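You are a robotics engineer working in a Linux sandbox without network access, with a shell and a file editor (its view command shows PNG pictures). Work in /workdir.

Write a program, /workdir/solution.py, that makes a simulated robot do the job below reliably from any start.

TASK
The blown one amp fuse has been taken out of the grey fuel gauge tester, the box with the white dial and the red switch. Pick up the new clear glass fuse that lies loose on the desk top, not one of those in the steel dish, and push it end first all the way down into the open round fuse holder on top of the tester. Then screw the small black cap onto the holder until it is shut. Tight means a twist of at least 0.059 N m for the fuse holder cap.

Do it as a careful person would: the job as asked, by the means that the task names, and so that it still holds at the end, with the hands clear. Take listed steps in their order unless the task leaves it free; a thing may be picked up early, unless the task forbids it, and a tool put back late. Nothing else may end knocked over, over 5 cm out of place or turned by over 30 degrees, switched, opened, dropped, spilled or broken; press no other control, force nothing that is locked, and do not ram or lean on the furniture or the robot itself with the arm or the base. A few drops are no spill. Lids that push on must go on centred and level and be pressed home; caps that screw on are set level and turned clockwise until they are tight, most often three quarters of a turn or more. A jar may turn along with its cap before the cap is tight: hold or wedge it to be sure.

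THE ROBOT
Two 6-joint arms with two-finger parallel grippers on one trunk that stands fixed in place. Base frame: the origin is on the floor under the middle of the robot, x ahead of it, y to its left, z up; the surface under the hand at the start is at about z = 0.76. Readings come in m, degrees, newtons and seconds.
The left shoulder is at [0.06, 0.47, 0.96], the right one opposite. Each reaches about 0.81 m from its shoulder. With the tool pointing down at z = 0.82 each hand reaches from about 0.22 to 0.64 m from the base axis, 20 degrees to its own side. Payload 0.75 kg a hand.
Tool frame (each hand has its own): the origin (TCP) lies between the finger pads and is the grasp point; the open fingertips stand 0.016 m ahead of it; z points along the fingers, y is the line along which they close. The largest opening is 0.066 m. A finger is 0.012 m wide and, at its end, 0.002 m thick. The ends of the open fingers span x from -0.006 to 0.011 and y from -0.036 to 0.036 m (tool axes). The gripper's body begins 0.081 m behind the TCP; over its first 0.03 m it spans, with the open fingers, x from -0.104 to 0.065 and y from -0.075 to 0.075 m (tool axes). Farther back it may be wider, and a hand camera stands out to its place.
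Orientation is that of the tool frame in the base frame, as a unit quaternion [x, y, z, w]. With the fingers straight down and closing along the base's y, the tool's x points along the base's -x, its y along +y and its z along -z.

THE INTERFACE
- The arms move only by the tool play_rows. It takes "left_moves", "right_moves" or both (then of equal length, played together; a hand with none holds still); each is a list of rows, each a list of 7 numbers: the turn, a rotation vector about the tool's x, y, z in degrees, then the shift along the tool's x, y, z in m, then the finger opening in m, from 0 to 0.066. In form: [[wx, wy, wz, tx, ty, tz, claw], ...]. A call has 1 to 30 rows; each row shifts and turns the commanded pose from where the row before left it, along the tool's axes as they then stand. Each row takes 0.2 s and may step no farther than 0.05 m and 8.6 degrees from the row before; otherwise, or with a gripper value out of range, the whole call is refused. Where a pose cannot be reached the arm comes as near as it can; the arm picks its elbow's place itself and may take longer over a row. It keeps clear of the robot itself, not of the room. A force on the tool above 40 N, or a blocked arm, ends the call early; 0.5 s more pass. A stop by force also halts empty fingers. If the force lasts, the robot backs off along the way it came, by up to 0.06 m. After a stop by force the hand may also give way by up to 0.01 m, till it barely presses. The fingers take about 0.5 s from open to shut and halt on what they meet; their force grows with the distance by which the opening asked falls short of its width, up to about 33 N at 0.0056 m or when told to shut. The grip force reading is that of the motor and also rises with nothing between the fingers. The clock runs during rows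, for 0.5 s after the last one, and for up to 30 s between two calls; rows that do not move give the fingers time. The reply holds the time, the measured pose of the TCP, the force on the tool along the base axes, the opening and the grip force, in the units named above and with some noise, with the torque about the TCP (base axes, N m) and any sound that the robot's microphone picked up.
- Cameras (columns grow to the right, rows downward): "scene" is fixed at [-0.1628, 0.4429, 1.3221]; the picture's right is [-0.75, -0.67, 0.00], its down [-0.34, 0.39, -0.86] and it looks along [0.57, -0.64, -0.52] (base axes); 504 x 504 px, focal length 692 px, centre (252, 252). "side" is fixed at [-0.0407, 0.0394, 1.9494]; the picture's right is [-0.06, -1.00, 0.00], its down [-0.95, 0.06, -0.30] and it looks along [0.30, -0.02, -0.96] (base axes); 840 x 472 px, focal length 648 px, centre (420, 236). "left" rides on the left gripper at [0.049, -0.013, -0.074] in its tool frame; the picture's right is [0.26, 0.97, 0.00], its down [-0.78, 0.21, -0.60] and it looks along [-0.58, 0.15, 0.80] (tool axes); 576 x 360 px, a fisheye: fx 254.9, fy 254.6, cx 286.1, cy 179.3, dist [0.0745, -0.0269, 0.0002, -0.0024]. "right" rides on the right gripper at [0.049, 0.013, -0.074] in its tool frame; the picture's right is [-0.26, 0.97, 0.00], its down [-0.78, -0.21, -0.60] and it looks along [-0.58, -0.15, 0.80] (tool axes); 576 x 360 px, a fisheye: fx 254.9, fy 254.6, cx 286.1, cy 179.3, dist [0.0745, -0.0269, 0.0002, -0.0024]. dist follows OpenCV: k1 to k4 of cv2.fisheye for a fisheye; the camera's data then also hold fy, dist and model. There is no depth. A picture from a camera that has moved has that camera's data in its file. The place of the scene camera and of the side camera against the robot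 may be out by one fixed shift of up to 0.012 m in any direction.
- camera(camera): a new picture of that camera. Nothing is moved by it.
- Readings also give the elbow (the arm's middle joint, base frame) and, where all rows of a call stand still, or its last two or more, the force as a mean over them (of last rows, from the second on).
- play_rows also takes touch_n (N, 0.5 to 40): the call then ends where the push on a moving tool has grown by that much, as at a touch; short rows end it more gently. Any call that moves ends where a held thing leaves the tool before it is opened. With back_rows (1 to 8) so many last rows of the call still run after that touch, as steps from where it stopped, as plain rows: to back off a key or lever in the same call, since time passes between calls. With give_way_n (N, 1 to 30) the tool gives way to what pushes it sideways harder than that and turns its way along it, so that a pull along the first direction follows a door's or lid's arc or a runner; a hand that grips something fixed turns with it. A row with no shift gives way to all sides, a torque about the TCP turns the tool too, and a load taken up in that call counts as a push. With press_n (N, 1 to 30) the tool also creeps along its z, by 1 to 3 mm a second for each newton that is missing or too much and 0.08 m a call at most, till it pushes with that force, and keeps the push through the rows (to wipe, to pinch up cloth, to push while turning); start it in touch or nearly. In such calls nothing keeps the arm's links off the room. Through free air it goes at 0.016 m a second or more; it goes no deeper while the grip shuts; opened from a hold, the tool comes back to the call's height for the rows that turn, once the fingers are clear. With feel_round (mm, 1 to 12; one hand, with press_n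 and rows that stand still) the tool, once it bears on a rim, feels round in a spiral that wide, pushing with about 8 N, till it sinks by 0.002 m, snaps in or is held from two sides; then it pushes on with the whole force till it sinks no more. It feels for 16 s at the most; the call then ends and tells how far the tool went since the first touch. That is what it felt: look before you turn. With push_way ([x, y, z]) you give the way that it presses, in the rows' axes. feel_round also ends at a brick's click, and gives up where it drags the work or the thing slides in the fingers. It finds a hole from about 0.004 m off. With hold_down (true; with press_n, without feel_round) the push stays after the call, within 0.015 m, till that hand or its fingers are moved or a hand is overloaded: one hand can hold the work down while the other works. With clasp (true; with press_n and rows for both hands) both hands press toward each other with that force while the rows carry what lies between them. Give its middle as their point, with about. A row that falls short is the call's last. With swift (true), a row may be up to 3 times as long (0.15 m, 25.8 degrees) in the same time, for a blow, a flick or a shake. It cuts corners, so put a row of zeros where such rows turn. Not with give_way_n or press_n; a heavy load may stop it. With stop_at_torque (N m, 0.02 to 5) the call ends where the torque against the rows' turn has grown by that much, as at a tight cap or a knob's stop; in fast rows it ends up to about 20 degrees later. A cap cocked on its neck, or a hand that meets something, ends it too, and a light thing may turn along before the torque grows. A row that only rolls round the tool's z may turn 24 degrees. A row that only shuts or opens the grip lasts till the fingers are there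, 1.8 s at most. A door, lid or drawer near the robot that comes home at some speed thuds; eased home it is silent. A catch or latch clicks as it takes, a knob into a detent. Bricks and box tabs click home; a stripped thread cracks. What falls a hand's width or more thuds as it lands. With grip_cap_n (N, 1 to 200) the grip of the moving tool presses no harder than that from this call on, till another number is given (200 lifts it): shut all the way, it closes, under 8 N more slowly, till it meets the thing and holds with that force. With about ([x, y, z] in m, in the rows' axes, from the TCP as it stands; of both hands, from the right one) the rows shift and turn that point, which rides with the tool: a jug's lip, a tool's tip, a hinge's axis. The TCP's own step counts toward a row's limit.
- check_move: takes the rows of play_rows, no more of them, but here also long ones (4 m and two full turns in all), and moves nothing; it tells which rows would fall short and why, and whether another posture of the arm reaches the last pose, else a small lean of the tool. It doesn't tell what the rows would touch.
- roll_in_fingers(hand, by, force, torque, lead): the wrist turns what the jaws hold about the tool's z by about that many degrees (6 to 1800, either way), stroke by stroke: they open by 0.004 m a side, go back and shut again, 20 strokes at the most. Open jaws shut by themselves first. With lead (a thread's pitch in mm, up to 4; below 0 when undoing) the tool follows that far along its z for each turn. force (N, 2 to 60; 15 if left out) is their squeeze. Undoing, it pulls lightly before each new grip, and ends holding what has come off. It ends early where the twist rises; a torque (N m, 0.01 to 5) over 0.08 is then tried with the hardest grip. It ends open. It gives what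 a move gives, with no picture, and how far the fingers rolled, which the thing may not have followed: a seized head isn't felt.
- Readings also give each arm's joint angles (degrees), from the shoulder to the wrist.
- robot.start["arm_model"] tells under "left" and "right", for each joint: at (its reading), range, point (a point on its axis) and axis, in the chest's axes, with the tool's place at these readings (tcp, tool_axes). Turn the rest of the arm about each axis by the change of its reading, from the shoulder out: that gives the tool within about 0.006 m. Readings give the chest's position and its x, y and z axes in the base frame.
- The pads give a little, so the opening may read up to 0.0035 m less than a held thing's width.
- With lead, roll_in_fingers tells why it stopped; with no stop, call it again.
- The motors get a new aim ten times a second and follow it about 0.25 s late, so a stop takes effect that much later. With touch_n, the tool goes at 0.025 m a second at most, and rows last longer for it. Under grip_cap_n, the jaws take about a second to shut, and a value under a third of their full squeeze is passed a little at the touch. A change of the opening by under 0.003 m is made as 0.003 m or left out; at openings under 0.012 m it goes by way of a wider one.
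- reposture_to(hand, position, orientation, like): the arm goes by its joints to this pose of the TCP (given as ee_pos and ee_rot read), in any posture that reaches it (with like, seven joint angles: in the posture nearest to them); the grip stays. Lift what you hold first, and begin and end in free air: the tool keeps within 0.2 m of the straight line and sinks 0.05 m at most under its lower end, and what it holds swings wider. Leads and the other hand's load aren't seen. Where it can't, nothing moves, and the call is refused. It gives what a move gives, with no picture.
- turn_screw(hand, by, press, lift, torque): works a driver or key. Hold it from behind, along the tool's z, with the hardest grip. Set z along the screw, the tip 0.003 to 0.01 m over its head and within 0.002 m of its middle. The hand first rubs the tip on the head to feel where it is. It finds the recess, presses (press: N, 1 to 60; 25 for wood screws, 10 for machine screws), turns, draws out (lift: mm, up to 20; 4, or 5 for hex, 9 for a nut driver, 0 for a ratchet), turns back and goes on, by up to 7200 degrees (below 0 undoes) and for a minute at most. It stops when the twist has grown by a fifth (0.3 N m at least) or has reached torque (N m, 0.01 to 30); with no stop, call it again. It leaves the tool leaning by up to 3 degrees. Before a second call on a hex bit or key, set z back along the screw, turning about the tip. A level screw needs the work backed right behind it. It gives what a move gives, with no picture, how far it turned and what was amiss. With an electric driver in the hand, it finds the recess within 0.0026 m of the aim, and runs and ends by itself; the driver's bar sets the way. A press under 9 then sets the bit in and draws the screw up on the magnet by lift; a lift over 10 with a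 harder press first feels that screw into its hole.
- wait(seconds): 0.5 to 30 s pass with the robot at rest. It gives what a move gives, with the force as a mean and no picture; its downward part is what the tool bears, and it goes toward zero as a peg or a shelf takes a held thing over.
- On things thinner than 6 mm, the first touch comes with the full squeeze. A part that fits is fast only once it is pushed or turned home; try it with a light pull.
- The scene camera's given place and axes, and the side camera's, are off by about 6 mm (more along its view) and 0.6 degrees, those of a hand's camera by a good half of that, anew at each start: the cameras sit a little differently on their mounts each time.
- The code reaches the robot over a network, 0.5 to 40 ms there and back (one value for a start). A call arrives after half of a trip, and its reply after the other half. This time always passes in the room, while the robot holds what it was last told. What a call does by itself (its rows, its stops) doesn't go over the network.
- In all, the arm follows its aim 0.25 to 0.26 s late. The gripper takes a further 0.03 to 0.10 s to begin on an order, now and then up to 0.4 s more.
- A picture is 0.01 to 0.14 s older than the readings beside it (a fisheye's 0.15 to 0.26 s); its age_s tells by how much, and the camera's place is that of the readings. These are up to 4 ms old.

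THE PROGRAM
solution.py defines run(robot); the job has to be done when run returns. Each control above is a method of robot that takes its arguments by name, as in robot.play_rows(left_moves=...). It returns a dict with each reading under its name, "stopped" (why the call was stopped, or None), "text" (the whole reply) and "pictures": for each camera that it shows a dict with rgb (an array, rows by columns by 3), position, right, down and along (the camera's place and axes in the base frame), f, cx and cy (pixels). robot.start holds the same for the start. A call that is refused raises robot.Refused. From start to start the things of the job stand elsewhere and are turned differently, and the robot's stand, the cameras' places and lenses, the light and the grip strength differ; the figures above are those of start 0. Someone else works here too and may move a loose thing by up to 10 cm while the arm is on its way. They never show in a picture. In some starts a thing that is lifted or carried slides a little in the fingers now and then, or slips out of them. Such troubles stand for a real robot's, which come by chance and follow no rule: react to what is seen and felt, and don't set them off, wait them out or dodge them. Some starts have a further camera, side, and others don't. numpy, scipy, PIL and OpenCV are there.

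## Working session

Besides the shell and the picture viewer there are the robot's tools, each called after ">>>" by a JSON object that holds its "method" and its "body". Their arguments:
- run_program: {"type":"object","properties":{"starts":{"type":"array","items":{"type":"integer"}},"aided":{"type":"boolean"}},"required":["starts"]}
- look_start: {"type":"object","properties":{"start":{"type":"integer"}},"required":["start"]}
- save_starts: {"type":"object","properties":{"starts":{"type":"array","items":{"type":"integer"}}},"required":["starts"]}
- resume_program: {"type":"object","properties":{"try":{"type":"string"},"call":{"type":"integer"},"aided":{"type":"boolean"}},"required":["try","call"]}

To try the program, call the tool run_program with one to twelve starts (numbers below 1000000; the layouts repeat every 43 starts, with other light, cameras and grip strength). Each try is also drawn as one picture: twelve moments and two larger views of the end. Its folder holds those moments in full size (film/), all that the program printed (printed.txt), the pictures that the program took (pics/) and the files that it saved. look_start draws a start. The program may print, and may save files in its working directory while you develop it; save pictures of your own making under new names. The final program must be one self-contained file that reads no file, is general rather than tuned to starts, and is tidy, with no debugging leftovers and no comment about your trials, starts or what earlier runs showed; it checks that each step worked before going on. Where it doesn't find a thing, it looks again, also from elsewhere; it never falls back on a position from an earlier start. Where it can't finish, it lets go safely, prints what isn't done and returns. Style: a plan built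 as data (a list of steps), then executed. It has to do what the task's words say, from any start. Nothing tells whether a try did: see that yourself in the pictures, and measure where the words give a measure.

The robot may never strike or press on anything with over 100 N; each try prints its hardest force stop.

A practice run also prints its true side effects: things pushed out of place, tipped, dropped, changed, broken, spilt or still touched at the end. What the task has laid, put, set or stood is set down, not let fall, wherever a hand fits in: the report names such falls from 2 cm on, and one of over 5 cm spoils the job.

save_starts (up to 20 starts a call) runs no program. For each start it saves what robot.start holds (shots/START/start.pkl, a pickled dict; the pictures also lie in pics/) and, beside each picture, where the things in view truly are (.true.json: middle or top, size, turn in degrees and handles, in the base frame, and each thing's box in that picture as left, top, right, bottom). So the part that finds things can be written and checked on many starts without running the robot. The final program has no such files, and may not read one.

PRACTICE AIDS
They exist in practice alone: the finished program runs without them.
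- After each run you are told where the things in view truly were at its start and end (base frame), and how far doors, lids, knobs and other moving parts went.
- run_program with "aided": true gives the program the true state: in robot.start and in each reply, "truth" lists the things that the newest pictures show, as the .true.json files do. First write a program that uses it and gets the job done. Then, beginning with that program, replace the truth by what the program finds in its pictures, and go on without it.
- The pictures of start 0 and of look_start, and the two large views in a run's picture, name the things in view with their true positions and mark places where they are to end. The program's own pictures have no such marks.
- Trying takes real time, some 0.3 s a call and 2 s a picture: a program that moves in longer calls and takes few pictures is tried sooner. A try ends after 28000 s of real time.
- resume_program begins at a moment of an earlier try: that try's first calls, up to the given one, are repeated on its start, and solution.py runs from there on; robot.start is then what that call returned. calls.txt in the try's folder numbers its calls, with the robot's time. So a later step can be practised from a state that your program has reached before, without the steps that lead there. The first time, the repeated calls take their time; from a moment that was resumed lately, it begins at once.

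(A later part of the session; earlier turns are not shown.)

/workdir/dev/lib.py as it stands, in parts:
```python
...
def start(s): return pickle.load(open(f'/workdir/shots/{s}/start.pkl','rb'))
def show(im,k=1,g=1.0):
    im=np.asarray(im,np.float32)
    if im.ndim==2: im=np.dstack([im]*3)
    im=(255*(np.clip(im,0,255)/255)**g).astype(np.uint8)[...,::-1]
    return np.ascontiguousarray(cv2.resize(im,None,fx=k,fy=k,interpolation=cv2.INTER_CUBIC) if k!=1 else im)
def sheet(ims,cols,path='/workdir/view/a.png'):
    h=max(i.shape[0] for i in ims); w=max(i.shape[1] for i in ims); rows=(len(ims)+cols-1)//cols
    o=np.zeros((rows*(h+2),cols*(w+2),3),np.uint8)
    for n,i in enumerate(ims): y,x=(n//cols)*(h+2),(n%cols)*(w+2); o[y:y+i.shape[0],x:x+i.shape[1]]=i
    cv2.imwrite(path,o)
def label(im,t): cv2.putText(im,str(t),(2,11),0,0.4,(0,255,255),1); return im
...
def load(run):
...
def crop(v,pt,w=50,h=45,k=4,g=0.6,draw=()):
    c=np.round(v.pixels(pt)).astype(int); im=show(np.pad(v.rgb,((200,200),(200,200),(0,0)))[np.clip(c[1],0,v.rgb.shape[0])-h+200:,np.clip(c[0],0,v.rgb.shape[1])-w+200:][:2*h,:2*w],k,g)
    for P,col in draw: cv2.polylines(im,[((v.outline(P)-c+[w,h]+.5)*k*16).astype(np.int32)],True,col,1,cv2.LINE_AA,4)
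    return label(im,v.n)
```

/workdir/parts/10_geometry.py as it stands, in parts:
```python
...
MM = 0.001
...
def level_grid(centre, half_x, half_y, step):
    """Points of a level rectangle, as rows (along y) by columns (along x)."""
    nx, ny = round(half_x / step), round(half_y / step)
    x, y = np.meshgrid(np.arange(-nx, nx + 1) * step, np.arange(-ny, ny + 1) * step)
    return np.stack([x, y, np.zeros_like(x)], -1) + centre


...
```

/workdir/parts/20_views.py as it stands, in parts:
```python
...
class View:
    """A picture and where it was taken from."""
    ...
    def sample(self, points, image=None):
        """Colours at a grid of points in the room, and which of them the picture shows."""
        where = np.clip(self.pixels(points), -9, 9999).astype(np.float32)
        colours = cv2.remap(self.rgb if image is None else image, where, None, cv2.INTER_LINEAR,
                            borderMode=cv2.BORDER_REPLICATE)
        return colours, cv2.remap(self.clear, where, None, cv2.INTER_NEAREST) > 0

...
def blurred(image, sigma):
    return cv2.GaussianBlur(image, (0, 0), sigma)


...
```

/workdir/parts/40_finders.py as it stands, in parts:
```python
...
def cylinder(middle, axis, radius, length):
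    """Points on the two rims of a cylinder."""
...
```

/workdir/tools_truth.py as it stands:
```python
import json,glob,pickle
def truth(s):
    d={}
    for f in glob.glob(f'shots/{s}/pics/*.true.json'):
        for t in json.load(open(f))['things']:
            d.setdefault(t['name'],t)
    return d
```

>>> {"method": "resume_program", "body": {"try": "019_start2", "call": 357, "aided": true}}

```text
start 2: the program ran to its end; ended at 383 s after 49 calls; force stops 0; side effects: none; picture: runs/020_start2/film.png
truly, at the start (base frame, m): one amp fuse middle [0.37, -0.11, 0.763], turned -90.0 degrees; tester fuse holder top [0.321, 0.052, 0.794], turned 180.0 degrees; fuel gauge tester middle [0.373, 0.024, 0.795], turned 180.0 degrees; tester switch middle [0.362, 0.052, 0.814], turned to -10.0 degrees (shut -10.0, open 10.0); fuel gauge needle middle [0.421, 0.034, 0.812], turned to -0.0 degrees (shut 0.0, open 100.0); tester battery middle [0.418, -0.019, 0.796], turned 180.0 degrees; fuse holder cap middle [0.44, -0.13, 0.77], turned -90.0 degrees; test probe middle [0.514, 0.212, 0.768], turned 108.0 degrees; test probe middle [0.539, 0.203, 0.768], turned 104.0 degrees; smoked five amp fuse middle [0.61, -0.138, 0.767], turned -90.0 degrees; five amp fuse middle [0.61, -0.114, 0.767], turned -85.0 degrees; fuse dish middle [0.61, -0.115, 0.77], turned -90.0 degrees; fifteen amp fuse middle [0.614, -0.126, 0.767], turned -95.0 degrees; black lead plug middle [0.61, 0.252, 0.797], turned -70.0 degrees; red lead plug middle [0.628, 0.22, 0.797], turned -70.0 degrees; smoked one amp fuse middle [0.635, -0.12, 0.767], turned 0.0 degrees
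truly, at the end (base frame, m): tester fuse holder top [0.311, 0.045, 0.794], turned 174.0 degrees; fuel gauge tester middle [0.359, 0.011, 0.795], turned 174.0 degrees; fuse holder cap middle [0.311, 0.045, 0.821], turned -86.0 degrees; tester switch middle [0.351, 0.041, 0.814], turned to -10.0 degrees (shut -10.0, open 10.0); fuel gauge needle middle [0.408, 0.017, 0.812], turned to 0.0 degrees (shut 0.0, open 100.0); tester battery middle [0.399, -0.036, 0.796], turned 174.0 degrees; test probe middle [0.514, 0.212, 0.768], turned 108.0 degrees; test probe middle [0.539, 0.203, 0.768], turned 104.0 degrees; five amp fuse middle [0.61, -0.114, 0.767], turned -85.0 degrees; fuse dish middle [0.61, -0.115, 0.77], turned -90.0 degrees; fifteen amp fuse middle [0.614, -0.126, 0.767], turned -95.0 degrees; smoked five amp fuse middle [0.61, -0.138, 0.767], turned -90.0 degrees; red lead plug middle [0.628, 0.22, 0.797], turned -70.0 degrees; black lead plug middle [0.61, 0.252, 0.797], turned -70.0 degrees; smoked one amp fuse middle [0.635, -0.12, 0.767], turned 0.0 degrees; multimeter dial middle [0.663, 0.255, 0.801], turned to 0.0 degrees (shut 0.0, open 135.0)
truly, parts that move: tester switch turns from -10 (shut) to 10 (open) degrees: -10 at the start, -10 to -10 on the way, -10 at the end; fuel gauge needle turns from 0 (shut) to 100 (open) degrees: -0 at the start, -0 to -0 on the way, 0 at the end; multimeter dial turns from 0 (shut) to 135 (open) degrees: 0 at the start, 0 to 0 on the way, 0 at the end
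      T holder [0.317, 0.047, 0.794] -178.0 None None
      T er cap [0.317, 0.047, 0.821] -22.0 1 [0.811, 0.831]
-24.9 lead -0.07 T 0.05 
-21.9 lead -0.09 T 0.06 
-18.9 lead -0.08 T 0.05 
-15.9 lead -0.17 T 0.02 
      T holder [0.317, 0.046, 0.794] -177.0 None None
      T er cap [0.317, 0.046, 0.821] -34.0 0 [0.811, 0.831]
-12.9 lead -0.06 T 0.03 
-9.9 lead 0.02 T 0.06 
-6.9 lead -0.2 T 0.07 
-3.9 lead -0.07 T 0.02 
      T holder [0.316, 0.046, 0.794] -177.0 None None
      T er cap [0.316, 0.046, 0.821] -46.0 0 [0.811, 0.831]
-0.9 lead -0.06 T 0.05 
2.1 lead 0.03 T 0.06 
5.1 lead 0.1 T 0.11 
8.1 lead -0.06 T 0.09 
      T holder [0.316, 0.046, 0.794] -177.0 None None
      T er cap [0.316, 0.046, 0.821] -57.0 0 [0.811, 0.831]
11.1 lead 0.04 T 0.11 
14.1 lead 0.22 T 0.13 
17.1 lead 0.35 T 0.13 
20.1 lead 0.56 T 0.16 
      T holder [0.316, 0.046, 0.794] -177.0 None None
      T er cap [0.316, 0.046, 0.821] -68.0 0 [0.811, 0.831]
23.1 lead 0.44 T 0.19 
26.1 lead 0.47 T 0.13 
29.1 lead 0.6 T 0.18 
32.1 lead 0.76 T 0.25 
      T holder [0.316, 0.047, 0.794] -179.0 None None
      T er cap [0.316, 0.047, 0.821] -80.0 0 [0.811, 0.831]
35.1 lead 0.93 T 0.27 
38.1 lead 0.55 T 0.2 
rest [0.3, -0.34, 0.22]
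rest [0.32, -0.26, 0.19]
rest [0.27, -0.29, 0.2]
press p [-7.3 -4.   0.9] aim-p [ -2.9  -1.1 -12.6] F [-2.9, -9.3, 9.3] T 0.16 q6 37.8 38.1 op 0.0151 24.5 
press p [-6.8 -2.8  0.5] aim-p [ -3.3  -2.2 -17.2] F [-2.5, -7.1, 13.2] T 0.09 q6 38.0 38.1 op 0.0151 23.9 
press p [-5.9 -0.7  0.5] aim-p [ -4.1  -4.1 -22.2] F [4.0, 6.5, 18.2] T 0.07 q6 38.1 38.1 op 0.0151 24.3 
press p [-5.1  1.4 -0.2] aim-p [ -4.8  -5.9 -26.6] F [7.4, 12.1, 24.3] T 0.04 q6 38.1 38.1 op 0.0152 24.3 
press p [-4.5  2.4 -0.6] aim-p [ -5.5  -6.9 -31.1] F [1.1, 1.1, 23.9] T 0.1 q6 38.0 38.0 op 0.0151 24.0 
hard p [-4.   2.5 -4.9] aim-p [ -5.9  -6.8 -26.9] F [-10.4, -21.6, 16.0] T 0.25 q6 40.1 41.0 op 0.0152 23.8 
   | 
hard p [-4.1  2.7 -5.6] aim-p [ -5.9  -6.8 -26.1] F [9.7, 17.2, 20.2] T 0.27 q6 42.9 44.0 op 0.0153 23.8 
   | 
hard p [-3.7  2.6 -5.6] aim-p [ -6.3  -6.4 -26.1] F [11.6, 20.7, 20.0] T 0.35 q6 45.7 47.0 op 0.0155 24.2 
   | 
hard p [-3.1  2.9 -5.8] aim-p [ -6.9  -6.4 -26. ] F [11.6, 19.5, 21.6] T 0.35 q6 48.6 50.0 op 0.0158 24.5 
   | 
      T holder [0.316, 0.054, 0.794] 174.0 None None
      T er cap [0.316, 0.054, 0.821] -87.0 0 [0.811, 0.831]
      T holder [0.311, 0.045, 0.794] 174.0 None None
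      T er cap [0.311, 0.045, 0.821] -86.0 0 [0.811, 0.831]
```

```bash
cd /workdir; cat runs/020_start2/printed.txt | cut -c1-220 | head -45
```

```text
      T holder [0.317, 0.047, 0.794] -178.0 None None
      T er cap [0.317, 0.047, 0.821] -22.0 1 [0.811, 0.831]
-24.9 lead -0.07 T 0.05 
-21.9 lead -0.09 T 0.06 
-18.9 lead -0.08 T 0.05 
-15.9 lead -0.17 T 0.02 
      T holder [0.317, 0.046, 0.794] -177.0 None None
      T er cap [0.317, 0.046, 0.821] -34.0 0 [0.811, 0.831]
-12.9 lead -0.06 T 0.03 
-9.9 lead 0.02 T 0.06 
-6.9 lead -0.2 T 0.07 
-3.9 lead -0.07 T 0.02 
      T holder [0.316, 0.046, 0.794] -177.0 None None
      T er cap [0.316, 0.046, 0.821] -46.0 0 [0.811, 0.831]
-0.9 lead -0.06 T 0.05 
2.1 lead 0.03 T 0.06 
5.1 lead 0.1 T 0.11 
8.1 lead -0.06 T 0.09 
      T holder [0.316, 0.046, 0.794] -177.0 None None
      T er cap [0.316, 0.046, 0.821] -57.0 0 [0.811, 0.831]
11.1 lead 0.04 T 0.11 
14.1 lead 0.22 T 0.13 
17.1 lead 0.35 T 0.13 
20.1 lead 0.56 T 0.16 
      T holder [0.316, 0.046, 0.794] -177.0 None None
      T er cap [0.316, 0.046, 0.821] -68.0 0 [0.811, 0.831]
23.1 lead 0.44 T 0.19 
26.1 lead 0.47 T 0.13 
29.1 lead 0.6 T 0.18 
32.1 lead 0.76 T 0.25 
      T holder [0.316, 0.047, 0.794] -179.0 None None
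      T er cap [0.316, 0.047, 0.821] -80.0 0 [0.811, 0.831]
35.1 lead 0.93 T 0.27 
38.1 lead 0.55 T 0.2 
rest [0.3, -0.34, 0.22]
rest [0.32, -0.26, 0.19]
rest [0.27, -0.29, 0.2]
press p [-7.3 -4.   0.9] aim-p [ -2.9  -1.1 -12.6] F [-2.9, -9.3, 9.3] T 0.16 q6 37.8 38.1 op 0.0151 24.5 
press p [-6.8 -2.8  0.5] aim-p [ -3.3  -2.2 -17.2] F [-2.5, -7.1, 13.2] T 0.09 q6 38.0 38.1 op 0.0151 23.9 
press p [-5.9 -0.7  0.5] aim-p [ -4.1  -4.1 -22.2] F [4.0, 6.5, 18.2] T 0.07 q6 38.1 38.1 op 0.0151 24.3 
press p [-5.1  1.4 -0.2] aim-p [ -4.8  -5.9 -26.6] F [7.4, 12.1, 24.3] T 0.04 q6 38.1 38.1 op 0.0152 24.3 
press p [-4.5  2.4 -0.6] aim-p [ -5.5  -6.9 -31.1] F [1.1, 1.1, 23.9] T 0.1 q6 38.0 38.0 op 0.0151 24.0 
hard p [-4.   2.5 -4.9] aim-p [ -5.9  -6.8 -26.9] F [-10.4, -21.6, 16.0] T 0.25 q6 40.1 41.0 op 0.0152 23.8 
   | 
hard p [-4.1  2.7 -5.6] aim-p [ -5.9  -6.8 -26.1] F [9.7, 17.2, 20.2] T 0.27 q6 42.9 44.0 op 0.0153 23.8 
```

```bash
cd /workdir; cat > dev/y2.py <<'EOF'
exec(open('dev/lib.py').read())
o=[]
for run in ('015','012'):
  D,V,A=load(run); H=[e for e in D['log'] if e.get('tag')=='held']
  if not H: continue
  held,along=H[0]['held'],H[0]['along']
  for v in [v for v in V if v.cam=='right' and 0.003<v.opening<0.007][:8]:
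    p,R=v.tool
    o.append(crop(v,p+R@held,22,28,7,0.7,[(cylinder(p+R@(held+along*0.013),R@along,3.2*MM,0.006),(0,255,0))] if len(o)%2 else []))
    t=v.truth.get('one amp fuse'); label(o[-1],'      '+str(t and t['tilt']))
sheet(o[:15],5)
EOF
python3 dev/y2.py
```

```text
(no output)
```

View /workdir/view/a.png

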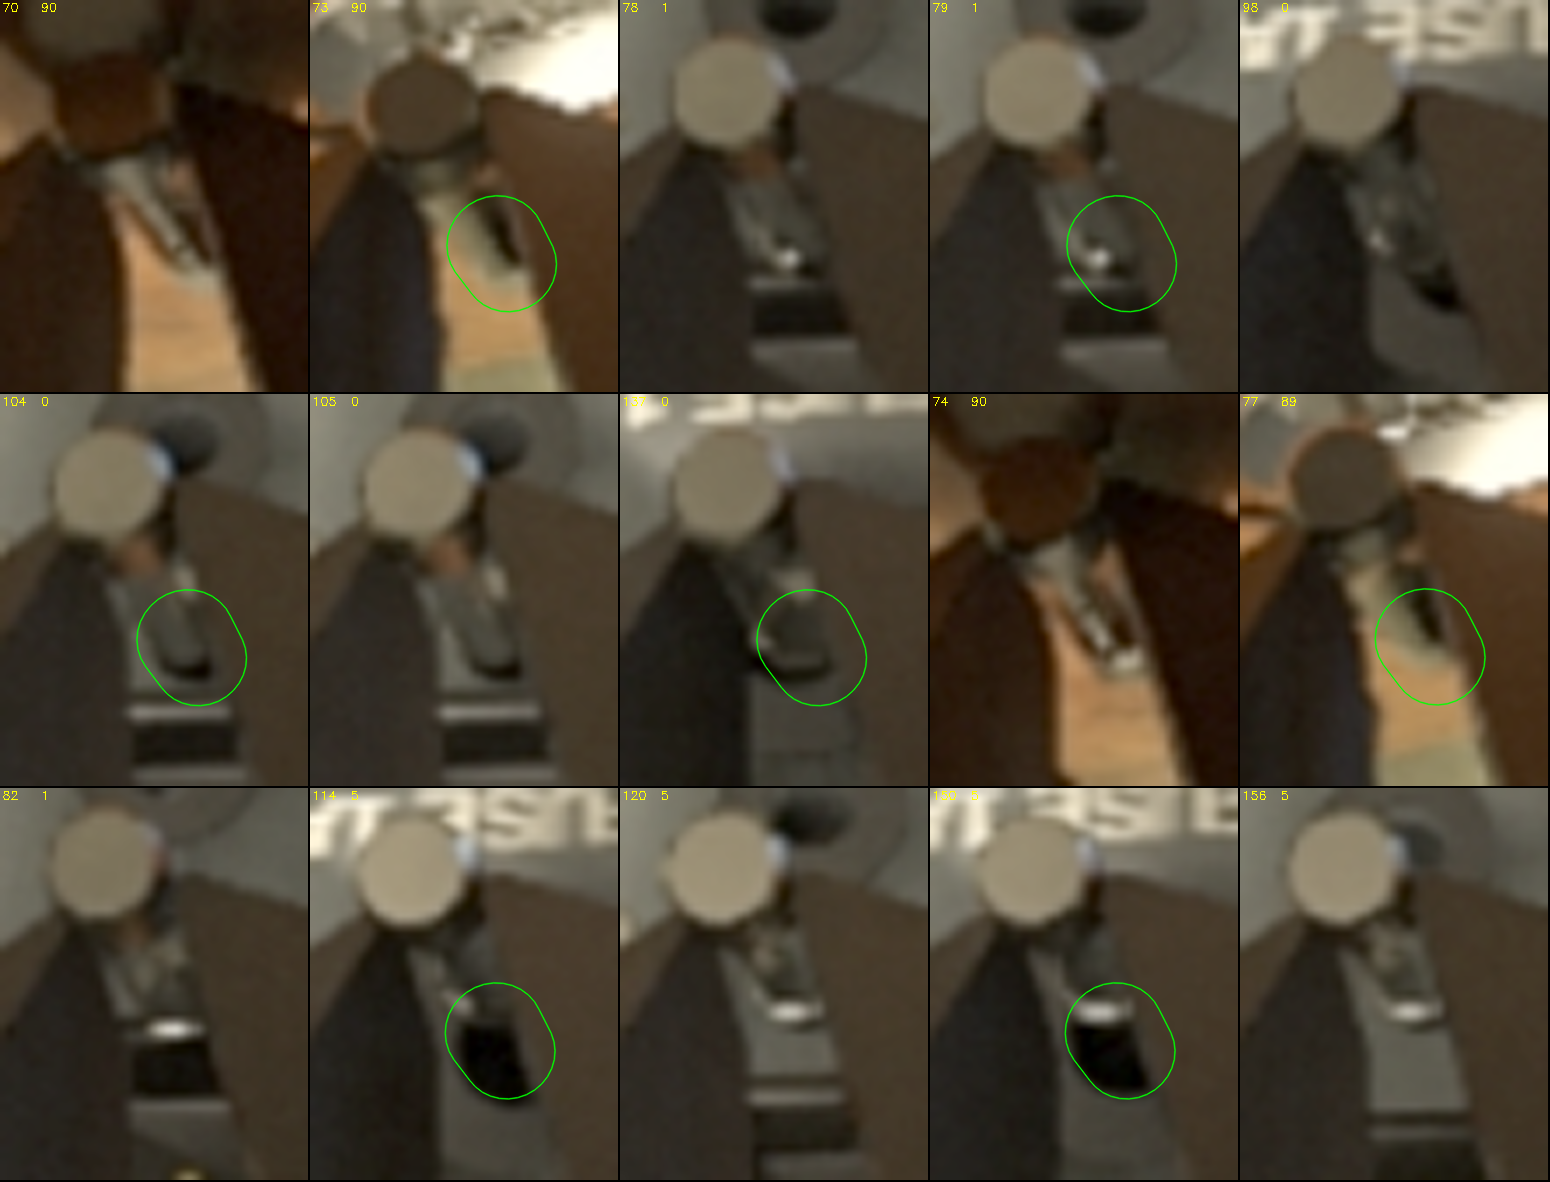

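```bash
cd /workdir; cat > dev/y4.py <<'EOF'
exec(open('dev/lib.py').read())
def bare(view, points, step):
    colours, shown = view.sample(points)
    logs = np.log(blurred(colours, 0.7) + 6)
    tint = logs[..., :1] - logs[..., 1:]
    warm = shown & (tint[..., 1] > 0.4)
    if not warm.any(): return np.zeros(shown.shape, np.float32)
    usual = np.median(tint[warm], 0)
    wood = shown & (np.abs(tint / usual - 1) < 0.6).all(-1)
    return cv2.distanceTransform(wood.astype(np.uint8), cv2.DIST_L2, 3) * step
o=[]
for s in (0,2,5,7,11,16,21,26):
    S=start(s); G=level_grid(np.array([0.39,0,0.76]),0.36,0.36,0.003)
    for c in ('scene','side'):
        v=View(S['pictures'][c]); r=bare(v,G,0.003); im=v.sample(G)[0]; im[r>0.03]=im[r>0.03]*0.6+[0,90,0]; im[r==0]=im[r==0]*0.6+[0,0,90]
        o.append(label(show(np.rot90(im.transpose(1,0,2),2),1.5),f'{s} {c}'))
sheet(o,4)
EOF
python3 dev/y4.py
```

```text
(no output)
```

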